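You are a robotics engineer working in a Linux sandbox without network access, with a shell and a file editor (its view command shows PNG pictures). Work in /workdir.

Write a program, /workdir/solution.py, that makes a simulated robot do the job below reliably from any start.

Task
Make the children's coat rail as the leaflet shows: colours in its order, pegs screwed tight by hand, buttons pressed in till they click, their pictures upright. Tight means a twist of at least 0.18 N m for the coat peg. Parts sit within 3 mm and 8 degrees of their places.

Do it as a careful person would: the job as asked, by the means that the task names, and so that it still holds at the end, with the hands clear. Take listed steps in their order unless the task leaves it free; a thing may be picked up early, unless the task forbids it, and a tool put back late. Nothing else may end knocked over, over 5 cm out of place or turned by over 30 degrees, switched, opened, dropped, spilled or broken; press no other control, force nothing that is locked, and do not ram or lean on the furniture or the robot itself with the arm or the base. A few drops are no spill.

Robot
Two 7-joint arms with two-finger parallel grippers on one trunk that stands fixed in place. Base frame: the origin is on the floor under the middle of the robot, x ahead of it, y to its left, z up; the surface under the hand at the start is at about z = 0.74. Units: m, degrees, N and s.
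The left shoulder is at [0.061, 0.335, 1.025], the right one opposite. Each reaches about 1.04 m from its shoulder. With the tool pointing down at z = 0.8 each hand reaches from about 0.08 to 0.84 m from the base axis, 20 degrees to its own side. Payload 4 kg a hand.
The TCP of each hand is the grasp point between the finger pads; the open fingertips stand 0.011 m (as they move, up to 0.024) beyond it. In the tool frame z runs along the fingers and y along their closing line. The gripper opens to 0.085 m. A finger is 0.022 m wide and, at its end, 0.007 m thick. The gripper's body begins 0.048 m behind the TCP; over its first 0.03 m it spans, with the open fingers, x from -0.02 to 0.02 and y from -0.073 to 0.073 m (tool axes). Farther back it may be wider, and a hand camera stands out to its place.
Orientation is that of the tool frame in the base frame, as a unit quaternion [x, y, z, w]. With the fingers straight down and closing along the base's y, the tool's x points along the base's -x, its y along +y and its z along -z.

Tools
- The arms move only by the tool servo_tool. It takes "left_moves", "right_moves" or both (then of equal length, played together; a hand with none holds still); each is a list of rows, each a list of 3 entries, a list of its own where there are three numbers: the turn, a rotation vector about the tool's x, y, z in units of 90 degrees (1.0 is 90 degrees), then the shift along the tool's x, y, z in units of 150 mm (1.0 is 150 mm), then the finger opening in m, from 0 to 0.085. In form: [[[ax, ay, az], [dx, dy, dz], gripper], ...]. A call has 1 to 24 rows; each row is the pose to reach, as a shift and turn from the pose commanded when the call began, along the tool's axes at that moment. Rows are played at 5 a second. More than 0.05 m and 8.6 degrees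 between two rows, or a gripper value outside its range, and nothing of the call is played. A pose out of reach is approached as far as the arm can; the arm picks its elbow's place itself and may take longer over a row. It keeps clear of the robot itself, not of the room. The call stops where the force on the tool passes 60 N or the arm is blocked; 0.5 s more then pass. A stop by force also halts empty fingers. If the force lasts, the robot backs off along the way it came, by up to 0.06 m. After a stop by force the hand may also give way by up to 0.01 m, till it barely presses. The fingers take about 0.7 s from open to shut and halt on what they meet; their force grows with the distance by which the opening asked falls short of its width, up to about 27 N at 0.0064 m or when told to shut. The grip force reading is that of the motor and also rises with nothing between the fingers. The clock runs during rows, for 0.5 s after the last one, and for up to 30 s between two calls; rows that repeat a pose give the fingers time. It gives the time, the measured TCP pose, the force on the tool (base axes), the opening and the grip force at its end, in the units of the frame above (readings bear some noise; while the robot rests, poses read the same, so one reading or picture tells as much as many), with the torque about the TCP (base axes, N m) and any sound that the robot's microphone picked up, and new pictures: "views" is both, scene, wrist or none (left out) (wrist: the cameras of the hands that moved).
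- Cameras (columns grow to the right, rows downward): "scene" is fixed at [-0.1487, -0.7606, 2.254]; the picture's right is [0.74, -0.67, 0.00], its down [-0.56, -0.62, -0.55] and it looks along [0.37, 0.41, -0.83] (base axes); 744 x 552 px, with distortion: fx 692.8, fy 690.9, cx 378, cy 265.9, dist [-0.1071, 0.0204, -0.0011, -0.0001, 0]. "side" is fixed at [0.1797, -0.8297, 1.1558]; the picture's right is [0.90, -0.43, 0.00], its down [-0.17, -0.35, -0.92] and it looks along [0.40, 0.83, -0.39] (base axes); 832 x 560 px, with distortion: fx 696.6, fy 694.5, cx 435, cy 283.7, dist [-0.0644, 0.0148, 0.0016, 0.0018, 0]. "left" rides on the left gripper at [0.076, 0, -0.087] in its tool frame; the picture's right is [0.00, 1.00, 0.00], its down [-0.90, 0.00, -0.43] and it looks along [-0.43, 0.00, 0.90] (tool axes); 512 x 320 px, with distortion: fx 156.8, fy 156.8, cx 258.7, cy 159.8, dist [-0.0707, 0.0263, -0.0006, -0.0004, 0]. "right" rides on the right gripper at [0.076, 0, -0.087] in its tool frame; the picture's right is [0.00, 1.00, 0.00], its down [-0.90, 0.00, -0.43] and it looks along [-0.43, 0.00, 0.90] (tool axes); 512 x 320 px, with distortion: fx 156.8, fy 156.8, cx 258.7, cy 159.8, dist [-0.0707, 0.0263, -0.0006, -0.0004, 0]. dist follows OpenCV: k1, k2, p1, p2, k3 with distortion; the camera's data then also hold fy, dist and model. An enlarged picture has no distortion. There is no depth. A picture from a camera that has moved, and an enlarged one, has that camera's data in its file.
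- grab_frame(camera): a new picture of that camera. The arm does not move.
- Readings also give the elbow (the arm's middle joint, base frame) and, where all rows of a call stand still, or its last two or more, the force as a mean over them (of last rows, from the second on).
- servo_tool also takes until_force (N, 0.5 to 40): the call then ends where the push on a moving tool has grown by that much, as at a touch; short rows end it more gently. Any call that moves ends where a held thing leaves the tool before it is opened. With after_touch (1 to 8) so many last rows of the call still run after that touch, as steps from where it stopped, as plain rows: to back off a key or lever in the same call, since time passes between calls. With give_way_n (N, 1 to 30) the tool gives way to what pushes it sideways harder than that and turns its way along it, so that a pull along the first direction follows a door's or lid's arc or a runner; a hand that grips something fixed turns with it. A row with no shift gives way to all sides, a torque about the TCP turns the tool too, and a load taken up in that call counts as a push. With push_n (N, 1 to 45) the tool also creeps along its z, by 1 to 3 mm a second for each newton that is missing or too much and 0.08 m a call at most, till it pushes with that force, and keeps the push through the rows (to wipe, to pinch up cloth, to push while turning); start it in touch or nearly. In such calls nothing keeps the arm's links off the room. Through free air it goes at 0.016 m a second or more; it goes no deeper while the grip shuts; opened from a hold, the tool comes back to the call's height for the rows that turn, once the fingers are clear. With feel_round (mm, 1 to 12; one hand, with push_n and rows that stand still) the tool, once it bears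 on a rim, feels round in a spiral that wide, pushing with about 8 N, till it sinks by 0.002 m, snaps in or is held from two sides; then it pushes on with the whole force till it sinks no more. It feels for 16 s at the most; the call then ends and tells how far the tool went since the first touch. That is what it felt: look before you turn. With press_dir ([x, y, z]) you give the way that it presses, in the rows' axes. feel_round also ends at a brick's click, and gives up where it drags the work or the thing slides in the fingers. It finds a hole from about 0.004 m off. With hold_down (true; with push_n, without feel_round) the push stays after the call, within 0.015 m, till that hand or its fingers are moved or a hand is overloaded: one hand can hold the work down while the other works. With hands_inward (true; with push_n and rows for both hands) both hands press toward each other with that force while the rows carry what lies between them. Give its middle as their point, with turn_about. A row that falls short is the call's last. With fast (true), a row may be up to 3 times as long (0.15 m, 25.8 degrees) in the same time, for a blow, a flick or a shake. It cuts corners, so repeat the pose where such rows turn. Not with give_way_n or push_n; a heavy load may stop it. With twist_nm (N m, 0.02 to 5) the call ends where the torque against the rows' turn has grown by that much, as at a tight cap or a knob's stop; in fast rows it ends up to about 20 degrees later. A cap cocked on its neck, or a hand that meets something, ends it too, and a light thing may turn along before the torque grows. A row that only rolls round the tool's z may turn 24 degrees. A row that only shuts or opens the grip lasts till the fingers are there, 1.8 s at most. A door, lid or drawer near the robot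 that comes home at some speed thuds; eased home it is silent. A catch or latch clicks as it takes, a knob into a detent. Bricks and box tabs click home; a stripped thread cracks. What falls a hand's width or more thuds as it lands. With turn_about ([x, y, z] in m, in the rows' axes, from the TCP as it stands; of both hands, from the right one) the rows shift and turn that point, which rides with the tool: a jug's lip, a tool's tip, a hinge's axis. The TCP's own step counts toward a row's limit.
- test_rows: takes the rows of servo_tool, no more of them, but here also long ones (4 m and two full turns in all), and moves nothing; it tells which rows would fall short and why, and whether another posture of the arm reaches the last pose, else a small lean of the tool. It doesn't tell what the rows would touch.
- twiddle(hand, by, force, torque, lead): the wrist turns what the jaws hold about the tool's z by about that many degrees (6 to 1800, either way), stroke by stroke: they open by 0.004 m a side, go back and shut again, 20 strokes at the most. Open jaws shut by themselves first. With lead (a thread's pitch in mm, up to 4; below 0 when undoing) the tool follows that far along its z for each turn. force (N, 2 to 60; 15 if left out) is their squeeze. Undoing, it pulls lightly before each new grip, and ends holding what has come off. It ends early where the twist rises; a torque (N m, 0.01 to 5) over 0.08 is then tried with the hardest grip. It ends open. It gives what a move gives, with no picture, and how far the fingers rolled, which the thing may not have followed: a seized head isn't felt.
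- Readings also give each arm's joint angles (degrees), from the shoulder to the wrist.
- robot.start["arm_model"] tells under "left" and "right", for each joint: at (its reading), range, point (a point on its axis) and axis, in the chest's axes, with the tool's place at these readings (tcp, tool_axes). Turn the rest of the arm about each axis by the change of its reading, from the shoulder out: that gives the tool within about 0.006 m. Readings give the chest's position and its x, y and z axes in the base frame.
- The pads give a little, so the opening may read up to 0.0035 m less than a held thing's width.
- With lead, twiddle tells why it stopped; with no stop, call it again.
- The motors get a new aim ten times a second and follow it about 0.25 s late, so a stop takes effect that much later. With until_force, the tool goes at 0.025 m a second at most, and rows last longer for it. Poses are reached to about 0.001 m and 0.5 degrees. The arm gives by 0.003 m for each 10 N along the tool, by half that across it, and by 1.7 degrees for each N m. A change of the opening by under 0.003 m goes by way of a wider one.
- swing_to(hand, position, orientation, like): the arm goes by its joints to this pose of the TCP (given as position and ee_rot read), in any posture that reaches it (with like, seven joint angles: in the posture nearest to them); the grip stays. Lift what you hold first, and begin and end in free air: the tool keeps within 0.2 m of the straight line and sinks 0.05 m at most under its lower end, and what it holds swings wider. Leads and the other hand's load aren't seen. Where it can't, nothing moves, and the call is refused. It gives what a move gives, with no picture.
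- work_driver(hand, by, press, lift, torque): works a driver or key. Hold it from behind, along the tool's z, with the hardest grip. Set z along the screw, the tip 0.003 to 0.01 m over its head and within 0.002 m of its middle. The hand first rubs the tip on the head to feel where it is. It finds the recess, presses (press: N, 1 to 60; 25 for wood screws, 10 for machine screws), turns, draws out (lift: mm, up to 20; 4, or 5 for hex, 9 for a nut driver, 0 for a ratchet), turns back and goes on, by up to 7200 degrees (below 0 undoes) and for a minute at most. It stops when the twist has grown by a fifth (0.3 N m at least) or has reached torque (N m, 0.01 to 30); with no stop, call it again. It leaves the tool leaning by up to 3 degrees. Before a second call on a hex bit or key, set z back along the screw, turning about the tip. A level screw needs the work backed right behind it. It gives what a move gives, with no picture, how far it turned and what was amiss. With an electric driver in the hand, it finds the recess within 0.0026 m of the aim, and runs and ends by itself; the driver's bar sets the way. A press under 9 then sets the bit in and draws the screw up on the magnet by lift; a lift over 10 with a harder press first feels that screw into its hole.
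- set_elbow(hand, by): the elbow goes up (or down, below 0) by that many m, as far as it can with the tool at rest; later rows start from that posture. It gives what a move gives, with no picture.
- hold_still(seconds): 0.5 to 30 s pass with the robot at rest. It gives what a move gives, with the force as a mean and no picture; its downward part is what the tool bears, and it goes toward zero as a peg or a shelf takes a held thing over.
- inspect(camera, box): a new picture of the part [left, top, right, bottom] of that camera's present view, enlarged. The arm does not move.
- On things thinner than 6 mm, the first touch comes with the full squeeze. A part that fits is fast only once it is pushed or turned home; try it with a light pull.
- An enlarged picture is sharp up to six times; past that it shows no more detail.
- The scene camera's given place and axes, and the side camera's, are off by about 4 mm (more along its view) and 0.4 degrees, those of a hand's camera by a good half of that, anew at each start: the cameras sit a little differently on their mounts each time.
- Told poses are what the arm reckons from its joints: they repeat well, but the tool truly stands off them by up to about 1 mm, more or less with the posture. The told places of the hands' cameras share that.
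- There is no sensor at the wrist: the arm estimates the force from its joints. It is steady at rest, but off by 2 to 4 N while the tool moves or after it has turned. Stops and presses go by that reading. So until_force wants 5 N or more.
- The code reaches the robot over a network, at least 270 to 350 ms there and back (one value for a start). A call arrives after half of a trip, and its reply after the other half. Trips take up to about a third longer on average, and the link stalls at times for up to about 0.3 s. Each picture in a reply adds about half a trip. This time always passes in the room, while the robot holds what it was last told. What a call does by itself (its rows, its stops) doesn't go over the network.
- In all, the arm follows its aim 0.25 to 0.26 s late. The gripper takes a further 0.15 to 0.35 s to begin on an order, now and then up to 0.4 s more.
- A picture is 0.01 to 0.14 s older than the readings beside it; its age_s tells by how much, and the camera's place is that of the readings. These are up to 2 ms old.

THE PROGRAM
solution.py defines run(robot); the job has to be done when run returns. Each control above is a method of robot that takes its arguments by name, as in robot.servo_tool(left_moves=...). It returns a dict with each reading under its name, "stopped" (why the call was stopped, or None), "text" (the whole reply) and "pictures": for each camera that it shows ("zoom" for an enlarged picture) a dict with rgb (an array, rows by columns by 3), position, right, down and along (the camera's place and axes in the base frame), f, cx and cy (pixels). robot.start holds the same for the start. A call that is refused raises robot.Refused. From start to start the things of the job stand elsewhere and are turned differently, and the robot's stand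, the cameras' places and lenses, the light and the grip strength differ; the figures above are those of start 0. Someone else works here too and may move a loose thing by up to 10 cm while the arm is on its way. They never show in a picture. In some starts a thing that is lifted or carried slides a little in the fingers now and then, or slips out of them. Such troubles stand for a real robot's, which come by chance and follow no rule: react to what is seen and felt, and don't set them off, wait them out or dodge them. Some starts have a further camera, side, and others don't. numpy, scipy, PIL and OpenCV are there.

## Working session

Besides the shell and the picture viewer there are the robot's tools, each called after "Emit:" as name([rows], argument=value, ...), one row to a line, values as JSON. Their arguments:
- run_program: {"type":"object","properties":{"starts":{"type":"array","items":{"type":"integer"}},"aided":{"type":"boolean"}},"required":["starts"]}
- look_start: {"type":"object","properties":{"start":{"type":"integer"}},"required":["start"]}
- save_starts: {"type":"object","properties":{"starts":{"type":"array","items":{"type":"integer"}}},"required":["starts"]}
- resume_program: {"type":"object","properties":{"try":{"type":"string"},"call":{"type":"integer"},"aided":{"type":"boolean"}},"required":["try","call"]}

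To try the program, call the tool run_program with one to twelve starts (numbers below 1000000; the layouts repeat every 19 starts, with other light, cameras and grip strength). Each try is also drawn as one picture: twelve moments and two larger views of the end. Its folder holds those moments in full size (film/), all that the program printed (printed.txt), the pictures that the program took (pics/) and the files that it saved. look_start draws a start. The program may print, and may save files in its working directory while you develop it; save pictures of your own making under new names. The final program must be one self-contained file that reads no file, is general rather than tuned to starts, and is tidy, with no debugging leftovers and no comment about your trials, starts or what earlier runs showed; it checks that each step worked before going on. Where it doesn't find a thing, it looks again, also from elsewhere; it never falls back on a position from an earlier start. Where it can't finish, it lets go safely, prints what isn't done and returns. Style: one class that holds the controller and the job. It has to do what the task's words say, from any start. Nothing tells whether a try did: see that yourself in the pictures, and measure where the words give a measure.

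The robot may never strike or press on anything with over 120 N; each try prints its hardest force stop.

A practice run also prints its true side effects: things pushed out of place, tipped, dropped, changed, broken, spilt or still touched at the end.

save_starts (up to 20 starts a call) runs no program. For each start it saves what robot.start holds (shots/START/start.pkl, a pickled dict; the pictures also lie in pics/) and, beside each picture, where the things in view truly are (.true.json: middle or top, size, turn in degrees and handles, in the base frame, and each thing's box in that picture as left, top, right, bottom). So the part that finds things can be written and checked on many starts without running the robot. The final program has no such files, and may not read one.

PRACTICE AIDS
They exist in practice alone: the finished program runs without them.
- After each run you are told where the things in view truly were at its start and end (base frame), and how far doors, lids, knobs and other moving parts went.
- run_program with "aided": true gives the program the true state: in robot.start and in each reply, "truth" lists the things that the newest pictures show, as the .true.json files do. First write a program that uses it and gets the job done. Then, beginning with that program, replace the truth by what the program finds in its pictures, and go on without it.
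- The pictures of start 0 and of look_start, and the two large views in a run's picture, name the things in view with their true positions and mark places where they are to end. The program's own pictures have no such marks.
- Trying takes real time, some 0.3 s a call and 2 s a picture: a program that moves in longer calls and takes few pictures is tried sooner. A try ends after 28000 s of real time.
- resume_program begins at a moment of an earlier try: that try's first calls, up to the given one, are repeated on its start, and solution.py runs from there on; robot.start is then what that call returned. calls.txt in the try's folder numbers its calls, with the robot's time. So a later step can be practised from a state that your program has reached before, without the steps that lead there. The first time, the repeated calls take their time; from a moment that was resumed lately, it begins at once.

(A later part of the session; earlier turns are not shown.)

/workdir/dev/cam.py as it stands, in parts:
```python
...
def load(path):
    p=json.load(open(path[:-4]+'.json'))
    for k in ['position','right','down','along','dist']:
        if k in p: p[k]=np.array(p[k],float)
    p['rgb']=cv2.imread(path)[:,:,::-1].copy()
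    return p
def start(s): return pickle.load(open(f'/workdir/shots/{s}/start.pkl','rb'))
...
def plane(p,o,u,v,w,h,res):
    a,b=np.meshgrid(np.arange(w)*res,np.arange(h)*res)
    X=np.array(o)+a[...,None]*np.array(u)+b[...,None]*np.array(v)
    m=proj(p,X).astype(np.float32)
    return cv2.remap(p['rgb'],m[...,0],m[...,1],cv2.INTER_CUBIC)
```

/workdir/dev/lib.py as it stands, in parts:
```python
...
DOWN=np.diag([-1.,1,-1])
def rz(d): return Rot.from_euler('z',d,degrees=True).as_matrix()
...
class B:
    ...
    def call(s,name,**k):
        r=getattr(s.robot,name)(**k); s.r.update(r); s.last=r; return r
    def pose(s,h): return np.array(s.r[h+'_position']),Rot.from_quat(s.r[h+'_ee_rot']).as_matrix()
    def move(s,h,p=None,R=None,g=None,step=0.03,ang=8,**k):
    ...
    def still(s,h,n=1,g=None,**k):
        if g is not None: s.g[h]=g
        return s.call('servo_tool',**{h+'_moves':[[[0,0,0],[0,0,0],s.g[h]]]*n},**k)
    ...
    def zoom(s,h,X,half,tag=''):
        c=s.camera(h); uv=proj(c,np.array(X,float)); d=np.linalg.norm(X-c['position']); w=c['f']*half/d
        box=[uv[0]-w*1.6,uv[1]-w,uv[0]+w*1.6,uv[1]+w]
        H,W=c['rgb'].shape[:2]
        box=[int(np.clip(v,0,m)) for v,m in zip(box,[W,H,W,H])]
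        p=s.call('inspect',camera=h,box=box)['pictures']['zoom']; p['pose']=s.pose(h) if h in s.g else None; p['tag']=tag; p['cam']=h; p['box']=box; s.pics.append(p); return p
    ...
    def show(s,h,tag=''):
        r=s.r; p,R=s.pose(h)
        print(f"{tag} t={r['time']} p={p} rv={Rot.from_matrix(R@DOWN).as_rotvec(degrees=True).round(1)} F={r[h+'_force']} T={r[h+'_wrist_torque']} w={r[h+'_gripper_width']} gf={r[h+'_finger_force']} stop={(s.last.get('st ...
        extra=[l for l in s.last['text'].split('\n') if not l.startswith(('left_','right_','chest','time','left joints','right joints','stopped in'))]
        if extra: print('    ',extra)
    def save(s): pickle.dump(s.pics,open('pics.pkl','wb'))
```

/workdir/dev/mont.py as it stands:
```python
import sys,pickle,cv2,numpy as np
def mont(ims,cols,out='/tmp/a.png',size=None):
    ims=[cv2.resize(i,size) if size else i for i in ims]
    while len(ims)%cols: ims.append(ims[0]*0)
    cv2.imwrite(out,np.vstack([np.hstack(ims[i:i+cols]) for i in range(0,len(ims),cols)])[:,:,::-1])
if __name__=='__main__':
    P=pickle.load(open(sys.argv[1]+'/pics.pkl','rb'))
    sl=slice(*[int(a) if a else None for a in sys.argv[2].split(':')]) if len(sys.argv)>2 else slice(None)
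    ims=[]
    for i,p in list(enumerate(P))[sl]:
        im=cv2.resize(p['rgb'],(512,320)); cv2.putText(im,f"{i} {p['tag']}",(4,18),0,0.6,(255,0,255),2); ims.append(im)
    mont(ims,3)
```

Emit:
run_program(starts=[0])

```text
start 0: the program ran to its end; ended at 179 s after 94 calls; force stops 0; side effects: none; picture: runs/004_start0/film.png
truly, at the start (base frame, m): red collar middle [0.582, 0.257, 0.754], turned 179.0 degrees; yellow collar middle [0.675, 0.232, 0.754], turned -102.0 degrees; green collar middle [0.732, 0.034, 0.754], turned -91.0 degrees; blue collar middle [0.663, 0.065, 0.754], turned -2.0 degrees; purple collar middle [0.678, 0.392, 0.752], turned -179.0 degrees; coat peg middle [0.736, 0.229, 0.779], turned 57.0 degrees; red heart button middle [0.615, -0.353, 0.759], turned 172.0 degrees; coat peg middle [0.664, 0.13, 0.779], turned 110.0 degrees; yellow mushroom button middle [0.428, -0.308, 0.749], turned -27.0 degrees; coat peg middle [0.661, -0.054, 0.779], turned 94.0 degrees; green tree button middle [0.593, -0.3, 0.759], turned -80.0 degrees; coat peg middle [0.734, -0.171, 0.779], turned -120.0 degrees; blue boat button middle [0.662, -0.281, 0.759], turned 125.0 degrees; coat peg middle [0.655, -0.215, 0.779], turned 12.0 degrees; purple house button middle [0.477, -0.434, 0.756], turned 5.0 degrees; peg board middle [0.563, -0.015, 0.765], turned -90.0 degrees
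truly, at the end (base frame, m): red collar middle [0.582, 0.257, 0.754], turned 179.0 degrees; yellow collar middle [0.675, 0.232, 0.754], turned -102.0 degrees; green collar middle [0.732, 0.034, 0.754], turned -91.0 degrees; blue collar middle [0.663, 0.064, 0.754], turned -6.0 degrees; purple collar middle [0.678, 0.392, 0.752], turned -179.0 degrees; coat peg middle [0.736, 0.229, 0.779], turned 57.0 degrees; red heart button middle [0.615, -0.353, 0.759], turned 172.0 degrees; coat peg middle [0.659, 0.12, 0.764], turned 164.0 degrees; yellow mushroom button middle [0.428, -0.308, 0.749], turned -27.0 degrees; coat peg middle [0.661, -0.054, 0.779], turned 94.0 degrees; green tree button middle [0.592, -0.102, 0.769], turned -90.0 degrees; coat peg middle [0.734, -0.171, 0.779], turned -120.0 degrees; blue boat button middle [0.662, -0.281, 0.759], turned 125.0 degrees; coat peg middle [0.655, -0.215, 0.779], turned 12.0 degrees; purple house button middle [0.477, -0.434, 0.756], turned 5.0 degrees; peg board middle [0.563, -0.015, 0.765], turned -90.0 degrees
.1] F=[-1.2, -0.2, -1.4] T=[0.2, -0.24, 0.03] w=0.032 gf=26.9 stop=
touch t=76.4 p=[ 0.5916 -0.1028  0.7978] rv=[ 0.2 -0.1 -0.2] F=[1.9, -0.4, -1.3] T=[0.0, -0.03, -0.02] w=0.032 gf=27.0 stop=stopped in row 7 (right hand): the force on the tool changed by as much as was asked; the 
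push8 t=79.4 p=[ 0.5916 -0.1029  0.7927] rv=[ 0.2 -0.2 -0.2] F=[-0.7, -1.3, 8.3] T=[-0.03, 0.1, 0.02] w=0.032 gf=26.7 stop=
push15 t=81.9 p=[ 0.5926 -0.1024  0.7927] rv=[ 0.3 -0.3 -0.2] F=[-2.2, -1.1, 15.2] T=[-0.15, 0.06, 0.01] w=0.032 gf=27.1 stop=
push25 t=84.3 p=[ 0.5929 -0.1026  0.7895] rv=[ 0.2 -0.6 -0.2] F=[-3.2, -0.2, 25.2] T=[-0.49, 0.17, -0.03] w=0.032 gf=27.5 stop=
push35 t=86.8 p=[ 0.593  -0.1025  0.7894] rv=[ 0.2 -0.5 -0.3] F=[-6.5, -0.9, 35.2] T=[-0.59, 0.28, -0.02] w=0.032 gf=26.4 stop=
grip t=104.1 p=[0.6636 0.0599 0.7824] rv=[-0.7 -0.3 -0.1] F=[-1.0, -5.8, 12.3] T=[0.04, -0.09, 0.14] w=0.0 gf=16.6 stop=
touch t=111.7 p=[0.5379 0.0726 0.8048] rv=[0.  0.1 0. ] F=[-0.5, -0.1, 1.7] T=[0.0, -0.05, 0.05] w=0.0 gf=22.2 stop=stopped in row 7 (left hand): the force on the tool changed by as much as was asked; the c
feel t=129.7 p=[0.5382 0.0726 0.8048] rv=[-0.1  0.   0. ] F=[-3.1, 1.5, 8.3] T=[-0.02, 0.16, -0.08] w=0.0 gf=21.5 stop=
     ['the left tool went since the first touch: [0.0002, 0.0, 0.0]']
grip t=139.3 p=[0.6643 0.1299 0.8155] rv=[ 0.1 -0.1  0. ] F=[0.2, -0.7, 1.5] T=[0.04, 0.09, -0.09] w=0.0 gf=19.9 stop=
touch t=148.1 p=[0.5376 0.0719 0.8297] rv=[0.1 0.  0. ] F=[0.9, -0.3, -1.4] T=[-0.05, 0.17, 0.12] w=0.0 gf=20.5 stop=
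feel t=167.6 p=[0.5348 0.0715 0.8048] rv=[ 0.  -0.6 -0.1] F=[3.3, -1.7, 6.9] T=[0.06, -0.1, 0.08] w=0.0 gf=20.1 stop=
     ['the left tool went since the first touch: [-0.0025, -0.0007, 0.0]']
twiddle t=170.5 p=[0.5348 0.0714 0.8049] rv=[0.1 0.  0. ] F=[0.0, -0.1, -0.4] T=[0.01, 0.06, 0.15] w=0.0 gf=20.0 stop=the jaws are shut, and hold nothing
     ['fingers rolled: 0.0', 'strokes: 0', 'stopped: the jaws are shut, and hold nothing']
twiddle t=173.5 p=[0.5348 0.0714 0.8049] rv=[0.1 0.  0. ] F=[-0.2, -0.4, -0.4] T=[0.01, 0.03, 0.13] w=0.0 gf=20.4 stop=the jaws are shut, and hold nothing
     ['fingers rolled: 0.0', 'strokes: 0', 'stopped: the jaws are shut, and hold nothing']
twiddle t=176.3 p=[0.5348 0.0714 0.8049] rv=[0.1 0.  0. ] F=[-0.2, -0.1, -0.6] T=[-0.02, 0.02, 0.14] w=0.0 gf=20.0 stop=the jaws are shut, and hold nothing
     ['fingers rolled: 0.0', 'strokes: 0', 'stopped: the jaws are shut, and hold nothing']
real 384.50119519233704
```

```bash
cd /workdir; python3 dev/mont.py runs/004_start0 24:36; cp /tmp/a.png /tmp/b.png; grep -n -B1 -A3 "grip t=7\|grip t=6" runs/004_start0/printed.txt | cut -c1-200; grep -i "click\|sound" runs/004_start0/printed.txt
```

```text
12-cal2 0 t=56.7 p=[ 0.5293 -0.014   0.8596] rv=[ 0.1  0.3 -0.1] F=[-0.5, -0.2, 0.6] T=[-0.07, -0.17, 0.15] w=0.0851 gf=0.1 stop=
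13:grip t=67.7 p=[ 0.5931 -0.3001  0.7831] rv=[-0.1 -0.3 10.1] F=[-0.1, -0.8, -0.4] T=[0.1, 0.01, -0.06] w=0.032 gf=27.1 stop=
14-lift t=69.0 p=[ 0.5926 -0.2994  0.8409] rv=[-0.1  0.  10.1] F=[-1.2, -0.2, -1.4] T=[0.2, -0.24, 0.03] w=0.032 gf=26.9 stop=
15-touch t=76.4 p=[ 0.5916 -0.1028  0.7978] rv=[ 0.2 -0.1 -0.2] F=[1.9, -0.4, -1.3] T=[0.0, -0.03, -0.02] w=0.032 gf=27.0 stop=stopped in row 7 (right hand): the force on the tool changed by as much a
16-push8 t=79.4 p=[ 0.5916 -0.1029  0.7927] rv=[ 0.2 -0.2 -0.2] F=[-0.7, -1.3, 8.3] T=[-0.03, 0.1, 0.02] w=0.032 gf=26.7 stop=
```

View /tmp/b.png

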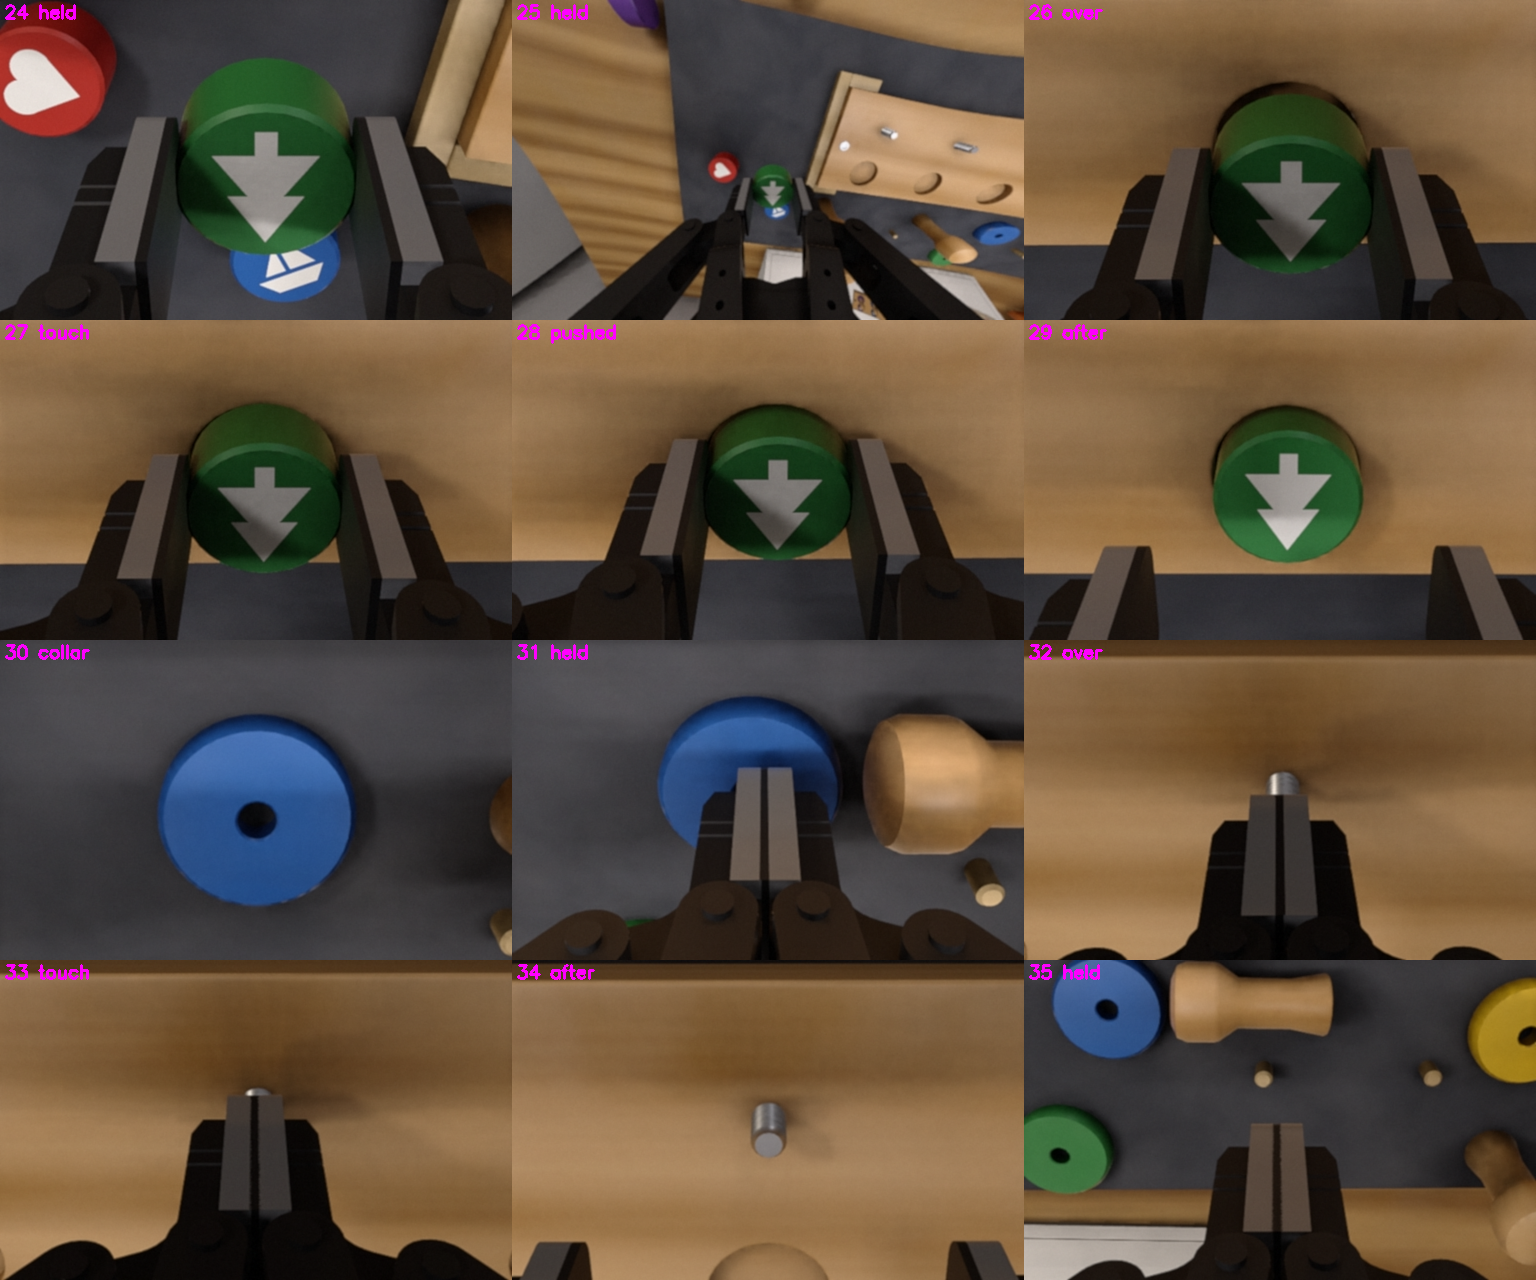

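```bash
cd /workdir/dev; python3 - <<'E'
from cam import *
from mont import mont
import glob
def grid(im,st=50):
    im=im.copy(); o=im.copy()
    for k in range(0,max(im.shape),st): cv2.line(o,(0,k),(2000,k),(255,255,255),1); cv2.line(o,(k,0),(k,2000),(255,255,255),1)
    return cv2.addWeighted(im,0.8,o,0.2,0)
Z=[load(f'../runs/002_start0/pics/00{i}_zoom.png') for i in (5,6)]
ims=[]
p=Z[0]; c=np.array([0.734,-0.171,0.75]); d=c-p['position']; u=np.array([d[1],-d[0],0]); u/=np.linalg.norm(u)
ims.append(grid(plane(p,c-0.025*u+[0,0,0.07],u,[0,0,-1],500,800,0.0001)))
P=pickle.load(open('../runs/004_start0/pics.pkl','rb'))
ims.append(grid(plane(P[35],[0.659+0.025,0.12-0.04,0.764],[-1,0,0],[0,1,0],500,800,0.0001)))
ims.append(grid(plane(P[31],[0.659+0.025,0.12-0.04,0.764],[-1,0,0],[0,1,0],500,800,0.0001)))
# gripper outline from the side camera of start 10
d=start(10); p=d['pictures']['side']; c=np.array(d['left_position'])
g=plane(p,c+[0,0.1,0.28],[0,-1,0],[0,0,-1],500,800,0.0004)
ims.append(grid(np.clip(g.astype(float)*1.6,0,255).astype(np.uint8),25))
mont(ims,4)
E
```

```text
(no output)
```

View /tmp/a.png

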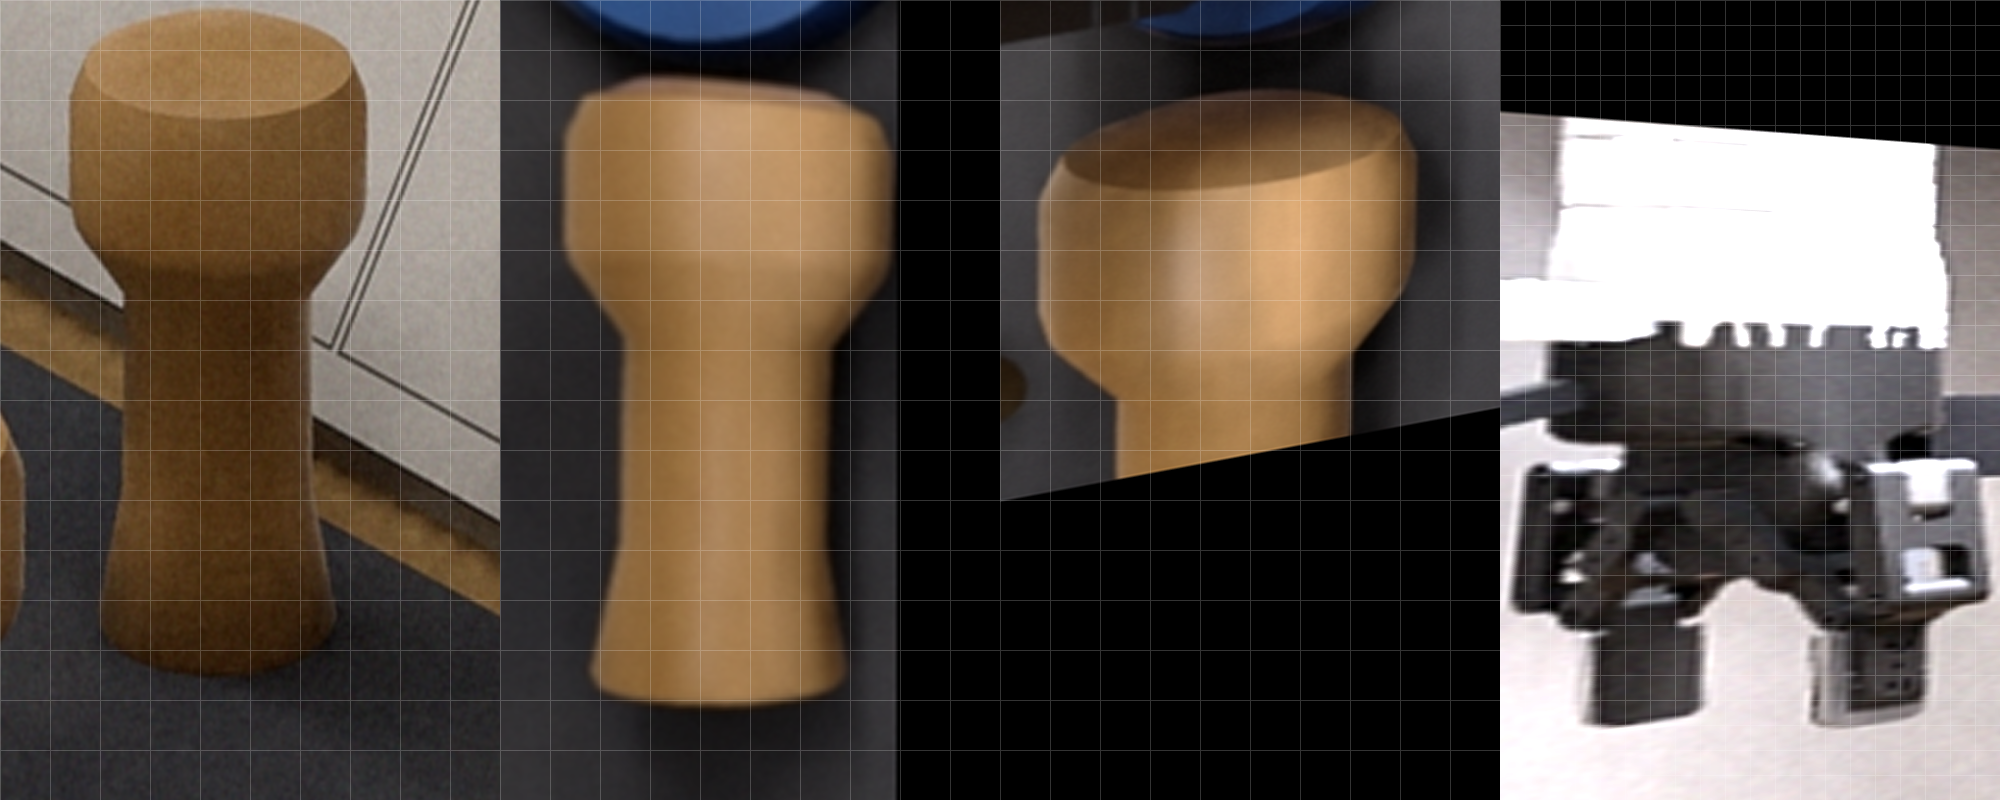

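```bash
cd /workdir/dev; cat > vis.py <<'E'
import numpy as np, cv2
from scipy.spatial.transform import Rotation as Rot
MM=0.001
UP=np.array([0,0,1.])
def unit(v): return v/np.linalg.norm(v,axis=-1,keepdims=True)
def frame(a):
    u=unit(np.cross(a,[0,1.,0] if abs(a[1])<0.8 else [1.,0,0])); return np.array([u,np.cross(a,u),a])
class View:
    def __init__(s,p,fix=np.zeros(6)):
        s.rgb=p['rgb']; s.told=(np.array(p['position'],float),np.array([p['right'],p['down'],p['along']],float))
        s.f=np.array([p['f'],p.get('fy',p['f'])]); s.c=np.array([p['cx'],p['cy']]); s.dist=np.array(p.get('dist',np.zeros(5)),float)
        s.correct(fix); s.p=p
        l=np.log(cv2.GaussianBlur(s.rgb.astype(np.float32),(0,0),0.7)+14)
        s.lab=l@np.array([[.25,1,.45],[.35,-1,.45],[.1,0,-.9]],np.float32)
    def correct(s,fix):
        p,R=s.told; s.eye=p+fix[:3]@R; s.R=Rot.from_rotvec(fix[3:]).as_matrix()@R
    def project(s,X):
        c=(X-s.eye)@s.R.T; n=c[...,:2]/np.maximum(c[...,2:],1e-3)
        if s.dist.any():
            k1,k2,p1,p2,_=s.dist; x,y=n[...,0],n[...,1]; r=x*x+y*y; g=1+k1*r+k2*r*r
            n=np.stack([x*g+2*p1*x*y+p2*(r+2*x*x),y*g+p1*(r+2*y*y)+2*p2*x*y],-1)
        return n*s.f+s.c
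    def sample(s,img,uv):
        m=uv.astype(np.float32); return cv2.remap(img,m[...,0],m[...,1],cv2.INTER_LINEAR,borderMode=cv2.BORDER_REPLICATE)
    def inside(s,uv,m=2):
        h,w=s.rgb.shape[:2]; return (uv[...,0]>m)&(uv[...,0]<w-1-m)&(uv[...,1]>m)&(uv[...,1]<h-1-m)
    def edges(s,X,T,reach):
        uv=s.project(X); t=unit(s.project(X+T*1e-4)-uv+1e-9); n=t@np.array([[0,1.],[-1,0]])
        st=np.arange(-np.ceil(reach)-2,np.ceil(reach)+2.1,1.0)
        g=sum(s.sample(s.lab,(uv+k*t)[:,None]+st[:,None]*n[:,None]) for k in(-2,-1,0,1,2))/5
        g=np.linalg.norm(g[:,2:]-g[:,:-2],axis=2); st=st[1:-1]
        mid=g[:,1:-1]; pk=(mid>=g[:,:-2])&(mid>g[:,2:])
        sc=pk*np.minimum(mid,0.25+0.1*mid)*np.exp(-(st[1:-1]/reach)**2)
        i=sc.argmax(1)+1; r=np.arange(len(i)); a,b,c=g[r,i-1],g[r,i],g[r,i+1]
        off=st[i]+np.clip(0.5*(a-c)/np.minimum(a-2*b+c,-1e-6),-.5,.5)
        w=np.clip((b-0.015)/0.06,0,1)*(sc.max(1)>0)*s.inside(uv)
        return uv+off[:,None]*n,n,w,off
class Shape:
    def __init__(s,profile,rings,hole=None):
        s.pr=np.array(profile,float)*MM; s.rings=rings; s.h=s.pr[:,1].max(); s.r=s.pr[:,0].max(); s.pr[:,1]-=s.h/2; s.hole=hole
    def radius(s,z): return np.interp(z,s.pr[:,1],s.pr[:,0],left=-1,right=-1)
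    def outline(s,c,a,eye,step=0.0015):
        F=frame(a); e=F@(eye-c); P=[];T=[]
        rings=[tuple(s.pr[i]) for i in s.rings]
        for r,z in rings:
            k=max(20,int(2*np.pi*r/step)); th=np.arange(k)*2*np.pi/k
            P.append(np.c_[r*np.cos(th),r*np.sin(th),np.full(k,z)]); T.append(np.c_[-np.sin(th),np.cos(th),np.zeros(k)])
        rho,phi=np.hypot(e[0],e[1]),np.arctan2(e[1],e[0])
        for i,((r0,z0),(r1,z1)) in enumerate(zip(s.pr[:-1],s.pr[1:])):
            q=(r0+(r1-r0)*(e[2]-z0)/(z1-z0))/max(rho,1e-6)
            if abs(q)<1 and z1-z0>0.002:
                k=max(2,int((z1-z0)/step)); u=(np.arange(k)+.5)[:,None]/k
                for th in(phi+np.arccos(q),phi-np.arccos(q)):
                    p0=np.array([r0*np.cos(th),r0*np.sin(th),z0]);p1=np.array([r1*np.cos(th),r1*np.sin(th),z1])
                    P.append(p0+u*(p1-p0)); T.append(np.tile(unit(p1-p0),(k,1)))
        for i in range(1,len(s.pr)-1):
            if i in s.rings: continue
            r,z=s.pr[i]; k=int(2*np.pi*r/step); th=np.arange(k)*2*np.pi/k; ce=rho*np.cos(th-phi)
            face=[ce>r+(s.pr[j][0]-r)*(e[2]-z)/(s.pr[j][1]-z) for j in(i-1,i+1)]
            th=th[face[0]!=face[1]]
            P.append(np.c_[r*np.cos(th),r*np.sin(th),np.full(len(th),z)]); T.append(np.c_[-np.sin(th),np.cos(th),np.zeros(len(th))])
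        if s.hole:
            th=np.arange(20)*np.pi/10; P.append(np.c_[s.hole*np.cos(th),s.hole*np.sin(th),np.full(20,np.sign(e[2])*s.h/2)]); T.append(np.c_[-np.sin(th),np.cos(th),np.zeros(20)])
        P=np.vstack(P);T=np.vstack(T)
        Q=P[:,None]+unit(e-P)[:,None]*np.geomspace(0.0004,s.h+2*s.r,22)[:,None]
        seen=~(np.hypot(Q[...,0],Q[...,1])<s.radius(Q[...,2])-0.00005).any(1)
        return c+P[seen]@F,T[seen]@F
PEG=Shape([(12,0),(9.5,13),(9.5,35),(15,43),(15,56),(13.5,59)],[0,5])
BUTTON=Shape([(15,0),(16,1),(16,17),(15,18)],[2])
COLLAR=Shape([(22,0),(22,8)],[0,1],hole=0.0047)
STUD=Shape([(4,0),(4,14),(3.15,15)],[0,2])
class Ring:
    def __init__(s,r): s.r=r
    def outline(s,c,a,eye,step=0.0015):
        k=int(2*np.pi*s.r/step); th=np.arange(k)*2*np.pi/k; F=frame(a)
        return c+s.r*np.c_[np.cos(th),np.sin(th),0*th]@F,np.c_[-np.sin(th),np.cos(th),0*th]@F
def fit(views,shape,c,a,sig=(0.01,0.01,0.01,0.5),reaches=(3,2,1.3,0.8,0.6,0.5)):
    c=np.array(c,float);a=unit(np.array(a,float));c0=c.copy();a0=a.copy()
    W=1/np.array([sig[0],sig[1],sig[2],sig[3],sig[3]])**2
    for reach in reaches:
        F=frame(a); J=[];r=[];w=[];hit=[]
        for v in views:
            X,T=shape.outline(c,a,v.eye); px=v.f[0]/((c-v.eye)@v.R[2])
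            m,n,wt,off=v.edges(X,T,max(reach*MM*px,1.5)); uv=v.project(X)
            D=[np.eye(3)[k] for k in range(3)]+[np.cross(F[k],X-c) for k in range(2)]
            J.append(np.stack([((v.project(X+1e-5*d)-uv)*n).sum(1)/1e-5 for d in D],1)/px); r.append(off/px); w.append(wt)
            hit.append((wt*np.exp(-(off/max(0.4*MM*px,1.0))**2))[v.inside(uv)])
        J=np.vstack(J);r=np.concatenate(r);w=np.concatenate(w)
        rv=np.cross(a,a0); prior=np.r_[c0-c,F[:2]@rv]; d=np.zeros(5)
        for it in range(4):
            k=w/(1+((r-J@d)/(0.35*reach*MM))**2)/(0.4*MM)**2
            d=np.linalg.solve((J.T*k)@J+np.diag(W),(J.T*k)@r+W*prior)
        c=c+d[:3]; a=Rot.from_rotvec(d[3:]@F[:2]).apply(a)
    hit=np.concatenate(hit)
    return c,a,hit.mean() if len(hit) else 0.
def draw(v,shape,c,a,im=None,col=(255,0,255)):
    im=v.rgb.copy() if im is None else im
    for u in v.project(shape.outline(c,a,v.eye)[0]): cv2.circle(im,tuple(int(round(x*16)) for x in u),14,col,-1,cv2.LINE_AA,4)
    return im
E
python3 - <<'E'
from vis import *; import pickle; from mont import mont
P=pickle.load(open('../runs/004_start0/pics.pkl','rb'))
ims=[]
np.set_printoptions(suppress=True,precision=4)
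for p in P[:24]:
    k,i,yaw=p['tag'].split(); i=int(i); v=View(p)
    if k=='stud': sh=STUD;c=np.array([0.538,-0.015+0.0875*(2-i),0.7735])
    else: sh=Ring(0.0168);c=np.array([0.592,-0.015+0.0875*(2-i),0.766])
    c1,a,s=fit([v],sh,c,UP,(0.01,0.01,1e-5,1e-4),(5,4,3,2,1.3,0.8,0.6,0.5))
    c2,a,s2=fit([v],sh,c1,UP,(0.01,0.01,0.01,1e-4),(1.3,0.8,0.6,0.5))
    print(p['cam'],p['tag'],((c1-c)*1000).round(2),round(s,2),((c2-c)*1000).round(2),round(s2,2))
    u=v.project(c).astype(int); im=draw(v,sh,c1,a); ims.append(cv2.getRectSubPix(im,(256,256),tuple(map(float,u))))
mont(ims,6)
E
```

```text
right sock 4 0 [2.35 1.54 0.  ] 0.55 [-1.26  1.05  4.45] 0.92
right stud 4 0 [2.76 1.   0.  ] 0.91 [1.32 0.99 2.8 ] 0.93
right sock 3 0 [2.45 0.77 0.  ] 0.56 [-1.16  1.26  4.62] 0.95
right stud 3 0 [2.93 1.35 0.  ] 0.89 [1.27 1.32 3.28] 0.93
right sock 3 -90 [ 0.49 -2.85  0.  ] 0.51 [0.13 0.71 5.62] 0.92
right stud 3 -90 [ 1.01 -3.73  0.  ] 0.88 [ 1.41 -1.63  3.17] 0.92
right sock 3 -170 [-2.57 -2.5   0.  ] 0.49 [-0.8  -1.61  4.83] 0.95
right stud 3 -170 [-3.92 -2.43  0.  ] 0.92 [-2.2  -2.14  2.15] 0.94
right sock 3 50 [-0.11  1.83  0.  ] 0.65 [-2.2   0.47  4.14] 0.98
right stud 3 50 [0.12 2.58 0.  ] 0.91 [-0.39  1.63  2.38] 0.93
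right sock 2 0 [2.68 1.29 0.  ] 0.58 [-0.44  1.67  4.03] 0.96
right stud 2 0 [2.89 1.75 0.  ] 0.9 [1.43 1.69 2.88] 0.93
left sock 0 0 [ 2.83 -0.32 -0.  ] 0.87 [ 3.92 -0.3  -1.35] 0.95
left stud 0 0 [-1.73 -0.24 -0.  ] 0.27 [-0.92 -0.14 -1.98] 0.24
left sock 1 0 [ 3.25 -0.92 -0.  ] 0.87 [ 4.37 -0.91 -1.42] 0.95
left stud 1 0 [-1.64 -0.87 -0.  ] 0.26 [-5.91 -0.42  8.  ] 0.29
left sock 1 90 [ 1.91  2.06 -0.  ] 0.94 [ 2.05  2.55 -0.8 ] 0.96
left stud 1 90 [-2.49 -0.17 -0.  ] 0.23 [-2.55  0.09 -0.46] 0.23
left sock 1 170 [-0.98  1.1  -0.  ] 0.88 [-1.36  1.22 -0.83] 0.91
left stud 1 170 [ 0.25  1.32 -0.  ] 0.89 [-1.84  1.64 -2.7 ] 0.93
left sock 1 -50 [ 1.29 -2.2  -0.  ] 0.89 [ 1.88 -2.67 -1.19] 0.93
left stud 1 -50 [0.61 3.37 0.  ] 0.36 [0.36 3.83 1.02] 0.38
left sock 2 0 [ 2.68 -1.6  -0.  ] 0.84 [ 4.07 -1.65 -1.82] 0.97
left stud 2 0 [-1.95 -1.31 -0.  ] 0.27 [-7.43 -0.94 10.24] 0.29
```

View /tmp/a.png

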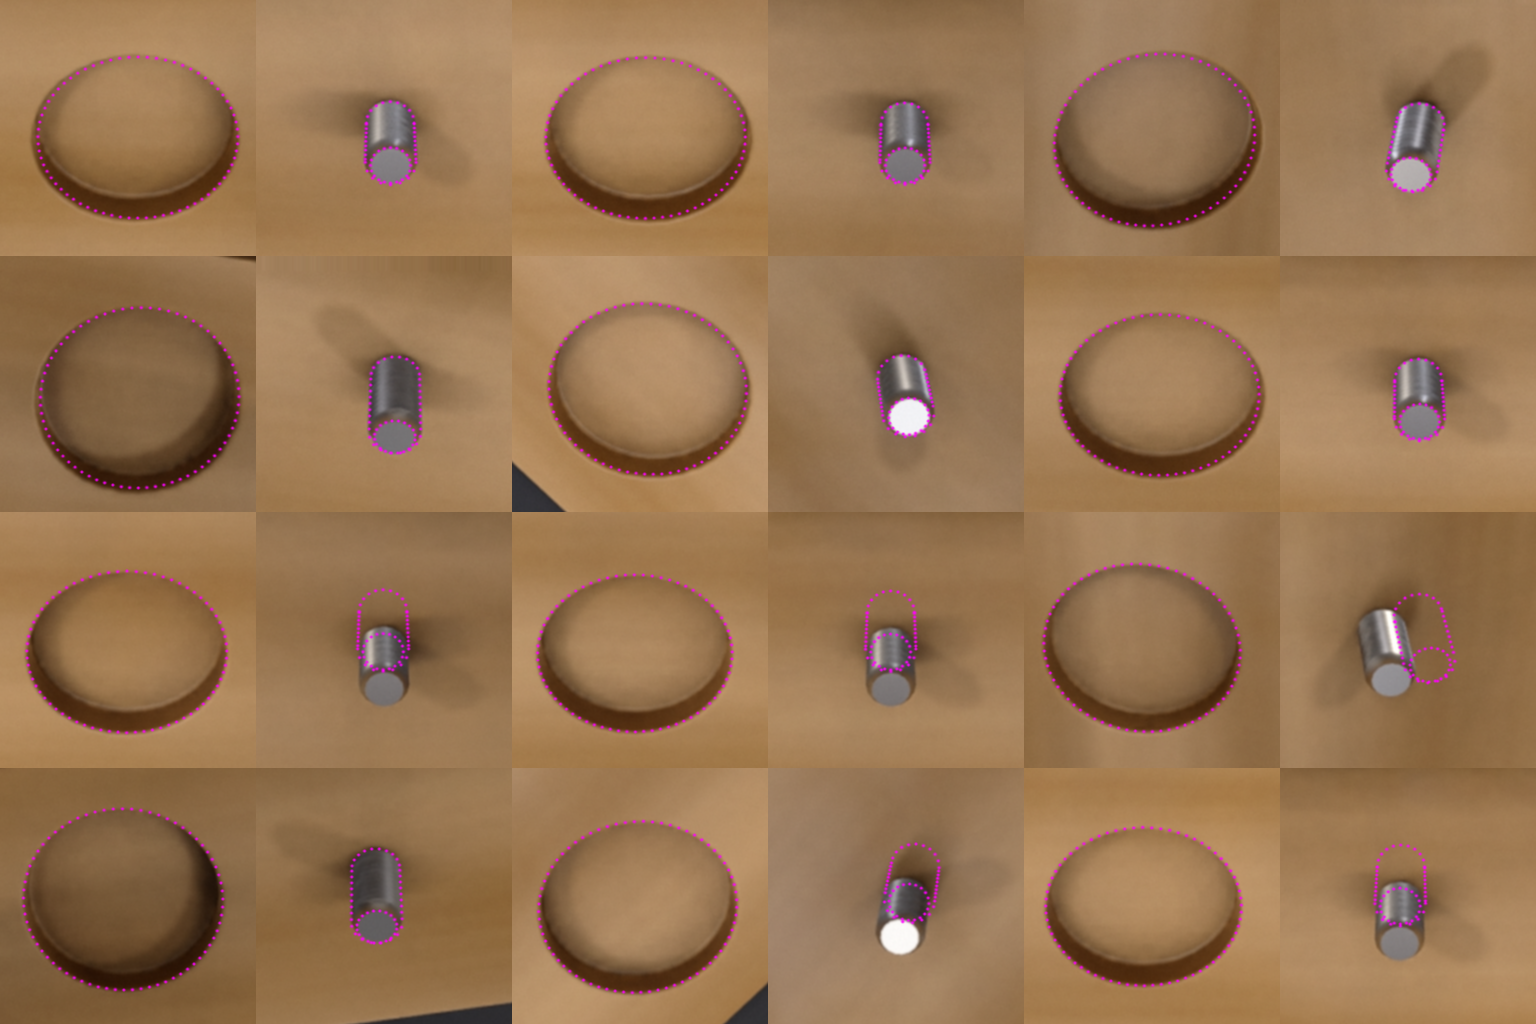

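```bash
cd /workdir/dev; cat >> vis.py <<'E'
def tensor(v):
    if not hasattr(v,'ten'):
        gx=cv2.Sobel(v.lab,cv2.CV_32F,1,0)/4; gy=cv2.Sobel(v.lab,cv2.CV_32F,0,1)/4
        xx,yy,xy=(gx*gx).sum(2),(gy*gy).sum(2),(gx*gy).sum(2); k=1/(xx+yy+0.06**2)
        v.ten=cv2.GaussianBlur(np.dstack([(xx-yy)*k,2*xy*k]),(0,0),1.0)
    return v.ten
def search(v,shape,c,a,reach):
    X,T=shape.outline(c,a,v.eye); uv=v.project(X); t=unit(v.project(X+T*1e-4)-uv)
    depth=(c-v.eye)@v.R[2]; R=int(reach*v.f[0]/depth)+1
    ten=tensor(v); h,w=ten.shape[:2]; pad=np.pad(ten,((2*R,2*R),(2*R,2*R),(0,0))); S=np.zeros((2*R+1,2*R+1),np.float32)
    for (x,y),(tx,ty) in zip(np.round(uv).astype(int),t):
        if -R<=x<w+R and -R<=y<h+R:
            S+=pad[y+R:y+3*R+1,x+R:x+3*R+1]@np.float32([ty*ty-tx*tx,-2*tx*ty])
    y,x=np.unravel_index(S.argmax(),S.shape)
    r=(c-v.eye)+depth*(((x-R)/v.f[0])*v.R[0]+((y-R)/v.f[1])*v.R[1])
    return v.eye+r*(c[2]-v.eye[2])/r[2],S.max()/len(X)
E
cat > ba.py <<'E'
from vis import *; import pickle
from scipy.optimize import least_squares
np.set_printoptions(suppress=True,precision=3,linewidth=150)
P=pickle.load(open('../runs/004_start0/pics.pkl','rb'))
obs=[]
for p in P[:24]:
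    k,i,yaw=p['tag'].split(); i=int(i); v=View(p)
    if k=='stud': sh=STUD;c=np.array([0.538,-0.015+0.0875*(2-i),0.7735])
    else: sh=Ring(0.0168);c=np.array([0.592,-0.015+0.0875*(2-i),0.766])
    c0,s0=search(v,sh,c,UP,0.008)
    c2,a,s2=fit([v],sh,c0,UP,(0.01,0.01,0.01,1e-4),(1.3,1,0.8,0.6,0.5))
    X,T=sh.outline(c2,UP,v.eye); m,n,w,off=v.edges(X,T,2.5)
    print(p['cam'],p['tag'],round(s0,2),((c2-c)*1000).round(2),round(s2,2))
    obs.append((v,k,i,X-c2,m,n,w*(abs(off)<2),p['cam']))
def res(q,show=False):
    out=[]
    bx,by,yaw,pitch,dx,rs,hs,rst=q[12:20]
    for v,k,i,L,m,n,w,h in obs:
        f=q[:6] if h=='right' else q[6:12]; v.correct(f*MM*np.array([1,1,1,2,2,2]))
        c=np.array([0.538+bx*MM,-0.015+by*MM+(0.0875+pitch*MM)*(2-i),0.7735]); c[0]+=yaw*MM*(2-i)
        L=L.copy()
        if k=='sock': c+=[0.054+dx*MM,0,-0.0075+hs*MM]; L*=1+rs/16.8
        else: L[:,2]=L[:,2]+hs*MM*(0.0075-L[:,2])/0.015; L[:,:2]*=1+rst/4
        r=((v.project(c+L)-m)*n).sum(1)*0.2; out.append(r*w/np.sqrt(w.sum())*3)
        if show:
            J=np.stack([((v.project(c+L+1e-3*d)-v.project(c+L))*n).sum(1)*0.2 for d in np.eye(3)[:2]],1)
            print(h,v.p['tag'],np.linalg.lstsq(J*w[:,None],-r*w)[0],np.sqrt((w*r*r).sum()/w.sum()).round(3))
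    return np.concatenate(out+[q[:12]/3])
s=least_squares(res,np.zeros(20)); res(s.x,True); print(s.x[:6],s.x[6:12],'bx,by,yaw,pitch,dx,rs,hs,rst',s.x[12:])
E
python3 ba.py
```

```text
right sock 4 0 0.58 [-1.26  1.05  4.45] 0.92
right stud 4 0 0.77 [1.32 0.99 2.81] 0.93
right sock 3 0 0.58 [-1.16  1.26  4.62] 0.95
right stud 3 0 0.77 [1.28 1.32 3.27] 0.93
right sock 3 -90 0.6 [0.13 0.68 5.57] 0.91
right stud 3 -90 0.76 [ 1.41 -1.63  3.17] 0.92
right sock 3 -170 0.65 [-0.8  -1.61  4.83] 0.95
right stud 3 -170 0.78 [-2.2  -2.14  2.15] 0.94
right sock 3 50 0.68 [-2.2   0.47  4.14] 0.98
right stud 3 50 0.8 [-0.38  1.64  2.36] 0.93
right sock 2 0 0.63 [-0.44  1.67  4.03] 0.96
right stud 2 0 0.75 [1.44 1.69 2.87] 0.93
left sock 0 0 0.71 [ 3.92 -0.3  -1.35] 0.95
left stud 0 0 0.77 [ 6.02 -0.08 -2.1 ] 0.93
left sock 1 0 0.69 [ 4.37 -0.91 -1.42] 0.95
left stud 1 0 0.76 [ 6.31 -0.92 -2.3 ] 0.93
left sock 1 90 0.77 [ 2.05  2.55 -0.8 ] 0.96
left stud 1 90 0.79 [ 3.25  3.3  -1.07] 0.91
left sock 1 170 0.76 [-1.36  1.22 -0.82] 0.91
left stud 1 170 0.81 [-1.84  1.64 -2.69] 0.93
left sock 1 -50 0.75 [ 1.88 -2.67 -1.21] 0.93
left stud 1 -50 0.77 [ 3.83 -3.62 -3.03] 0.92
left sock 2 0 0.68 [ 4.07 -1.65 -1.82] 0.97
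left stud 2 0 0.77 [ 6.24 -1.52 -2.97] 0.93
right sock 4 0 [0.58  0.094] 0.436
right stud 4 0 [0.662 0.056] 0.468
right sock 3 0 [-0.039  0.065] 0.103
right stud 3 0 [0.026 0.123] 0.191
right sock 3 -90 [-0.281  0.278] 0.355
right stud 3 -90 [-0.247 -0.162] 0.288
right sock 3 -170 [-0.342  0.123] 0.311
right stud 3 -170 [-0.72   0.018] 0.505
right sock 3 50 [-0.176 -0.272] 0.26
right stud 3 50 [-0.135 -0.045] 0.178
right sock 2 0 [-0.647  0.198] 0.493
right stud 2 0 [-0.875  0.196] 0.63
left sock 0 0 [-0.777  0.308] 0.603
left stud 0 0 [-0.557  0.445] 0.583
left sock 1 0 [ 0.482 -0.023] 0.342
left stud 1 0 [ 0.48  -0.105] 0.348
left sock 1 90 [ 0.296 -0.249] 0.314
left stud 1 90 [ 0.217 -0.069] 0.265
left sock 1 170 [ 0.339 -0.36 ] 0.403
left stud 1 170 [ 0.303 -0.315] 0.376
left sock 1 -50 [-0.029  0.08 ] 0.124
left stud 1 -50 [ 0.137 -0.005] 0.174
left sock 2 0 [ 0.727 -0.51 ] 0.649
left stud 2 0 [ 0.931 -0.438] 0.738
[-1.444 -2.321  4.42   0.408  0.161 -0.068] [ 0.882 -2.299 -1.744 -0.135 -0.206  0.73 ] bx,by,yaw,pitch,dx,rs,hs,rst [ 1.23  -0.066  0.846  0.255 -1.283  0.015 -0.584 -0.103]
```

```bash
cd /workdir/dev; sed -i 's/c\[0\]+=yaw\*MM\*(2-i)/c[0]+=yaw*MM*(2-i); c[:2]+=(q[20:22] if h=="left" else -q[20:22])*MM/; s/np.zeros(20)/np.zeros(22)/; s/^    print(p\[.cam.\].*$/    pass/' ba.py; python3 ba.py
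```

```text
right sock 4 0 [-0.035  0.25 ] 0.233
right stud 4 0 [0.068 0.213] 0.265
right sock 3 0 [ 0.06  -0.017] 0.094
right stud 3 0 [0.147 0.044] 0.176
right sock 3 -90 [-0.013  0.265] 0.263
right stud 3 -90 [-0.013 -0.12 ] 0.159
right sock 3 -170 [0.008 0.011] 0.105
right stud 3 -170 [-0.391 -0.057] 0.299
right sock 3 50 [-0.075 -0.394] 0.324
right stud 3 50 [-0.016 -0.111] 0.149
right sock 2 0 [ 0.168 -0.123] 0.174
right stud 2 0 [-0.036 -0.125] 0.188
left sock 0 0 [-0.235  0.145] 0.22
left stud 0 0 [-0.044  0.259] 0.294
left sock 1 0 [0.311 0.047] 0.232
left stud 1 0 [ 0.281 -0.056] 0.23
left sock 1 90 [ 0.085 -0.041] 0.114
left stud 1 90 [0.031 0.202] 0.216
left sock 1 170 [ 0.008 -0.12 ] 0.147
left stud 1 170 [-0.068 -0.048] 0.179
left sock 1 -50 [-0.147  0.058] 0.155
left stud 1 -50 [-0.056 -0.003] 0.128
left sock 2 0 [-0.164 -0.199] 0.214
left stud 2 0 [ 0.015 -0.149] 0.2
[-1.688 -2.288  4.852  0.291 -0.557 -0.618] [ 0.462 -2.343 -1.12   0.397 -1.039  0.361] bx,by,yaw,pitch,dx,rs,hs,rst [ 1.323 -0.093  0.135  0.49  -1.434 -0.028 -0.501 -0.11   0.963 -0.359]
```

```bash
cd /workdir; sed -n 52,60p runs/004_start0/calls.txt | tr '\n' ';'; python3 - <<'E'
import re
s=open('dev/lib.py').read()
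s=s.replace("r=getattr(s.robot,name)(**k); s.r.update(r)","t=time.time(); r=getattr(s.robot,name)(**k); s.dt=time.time()-t; s.r.update(r)").replace("t={r['time']} p=","t={r['time']} real={s.dt:.1f} p=")
open('dev/lib.py','w').write(s)
E
cat > solution.py <<'E'
import sys; sys.path.insert(0,'/workdir/dev')
from lib import *
A=np.array
def run(robot):
    b=B(robot); t0=time.time()
    def sock(i): return A([0.5917,-0.015+0.088*(2-i),0.766])
    def stud(i): return A([0.5393,-0.015+0.088*(2-i),0.781])
    h='right'
    R=rz(10)@DOWN
    b.move(h,[0.593,-0.3,0.84],R,g=0.05); b.move(h,[0.593,-0.3,0.7825],R,step=0.015); b.still(h,1,g=0.0); b.show(h,'grip')
    b.move(h,[0.593,-0.3,0.84],R)
    s=sock(3)+[-0.001,0.0003,0]
    b.move(h,[s[0],s[1],0.83],DOWN); b.move(h,[s[0],s[1],0.805],DOWN)
    b.move(h,[s[0],s[1],0.785],DOWN,step=0.002,until_force=8); b.show(h,'touch'); print(b.last['text'])
    b.still(h,1,g=0.042); b.move(h,[s[0],s[1],0.815],DOWN); b.still(h,1,g=0.0)
    b.move(h,[s[0],s[1],0.785],DOWN,step=0.002,until_force=6); b.show(h,'touch top')
    for F in (8,14,20,26,32,40):
        b.still(h,5,push_n=F); b.show(h,f'push{F}')
    b.move(h,[s[0],s[1],0.86],DOWN)
    b.move(h,[0.40,-0.35,0.95],DOWN)
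    h='left'
    b.move(h,[0.583,0.257,0.86],rz(90)@DOWN,g=0.06)
    b.move(h,[0.583,0.257,0.7735],step=0.015); b.still(h,1,g=0.0); b.show(h,'grip')
    b.move(h,[0.583,0.257,0.85]); p,R=b.pose(h); b.zoom(h,p+R[:,2]*0.02,0.035,'held')
    s=stud(1)+[0.001,-0.0003,0]
    b.move(h,[s[0],s[1],0.84],DOWN); b.move(h,[s[0],s[1],0.812],DOWN); b.zoom(h,s,0.035,'over')
    b.move(h,[s[0],s[1],0.78],DOWN,step=0.002,until_force=6); b.show(h,'touch'); b.zoom(h,s,0.035,'touch')
    b.still(h,1,g=0.055); b.move(h,[s[0],s[1],0.86],DOWN); b.zoom(h,s,0.035,'after')
    b.move(h,[0.665,0.13,0.87],DOWN,g=0.05); b.move(h,[0.665,0.13,0.815],DOWN,step=0.015); b.still(h,1,g=0.0); b.show(h,'grip')
    b.move(h,[0.665,0.13,0.88],DOWN); p,R=b.pose(h); b.zoom(h,p+R[:,2]*0.035,0.04,'held')
    b.move(h,[s[0],s[1],0.88],DOWN); b.move(h,[s[0],s[1],0.852],DOWN); b.zoom(h,s+[0,0,0.02],0.04,'over')
    b.move(h,[s[0],s[1],0.83],DOWN,step=0.002,until_force=6); b.show(h,'touch'); b.zoom(h,s+[0,0,0.02],0.04,'touch')
    b.still(h,5,push_n=6); b.show(h,'push')
    for k in range(3):
        r=b.call('twiddle',hand=h,by=1080,force=15,torque=0.25,lead=1.25); b.show(h,'twiddle'); b.g[h]=r[h+'_gripper_width']; b.zoom(h,s+[0,0,0.02],0.04,'tw')
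    b.move(h,[s[0],s[1],0.89],DOWN); b.zoom(h,s+[0,0,0.02],0.04,'end')
    print('real',time.time()-t0)
    b.save()
E
```

```text
52 81.9 s servo_tool;53 84.3 s servo_tool;54 86.8 s servo_tool;55 87.2 s inspect;56 89.7 s servo_tool;57 91.2 s servo_tool;58 91.6 s inspect;59 95.0 s servo_tool;60 99.5 s servo_tool;
```

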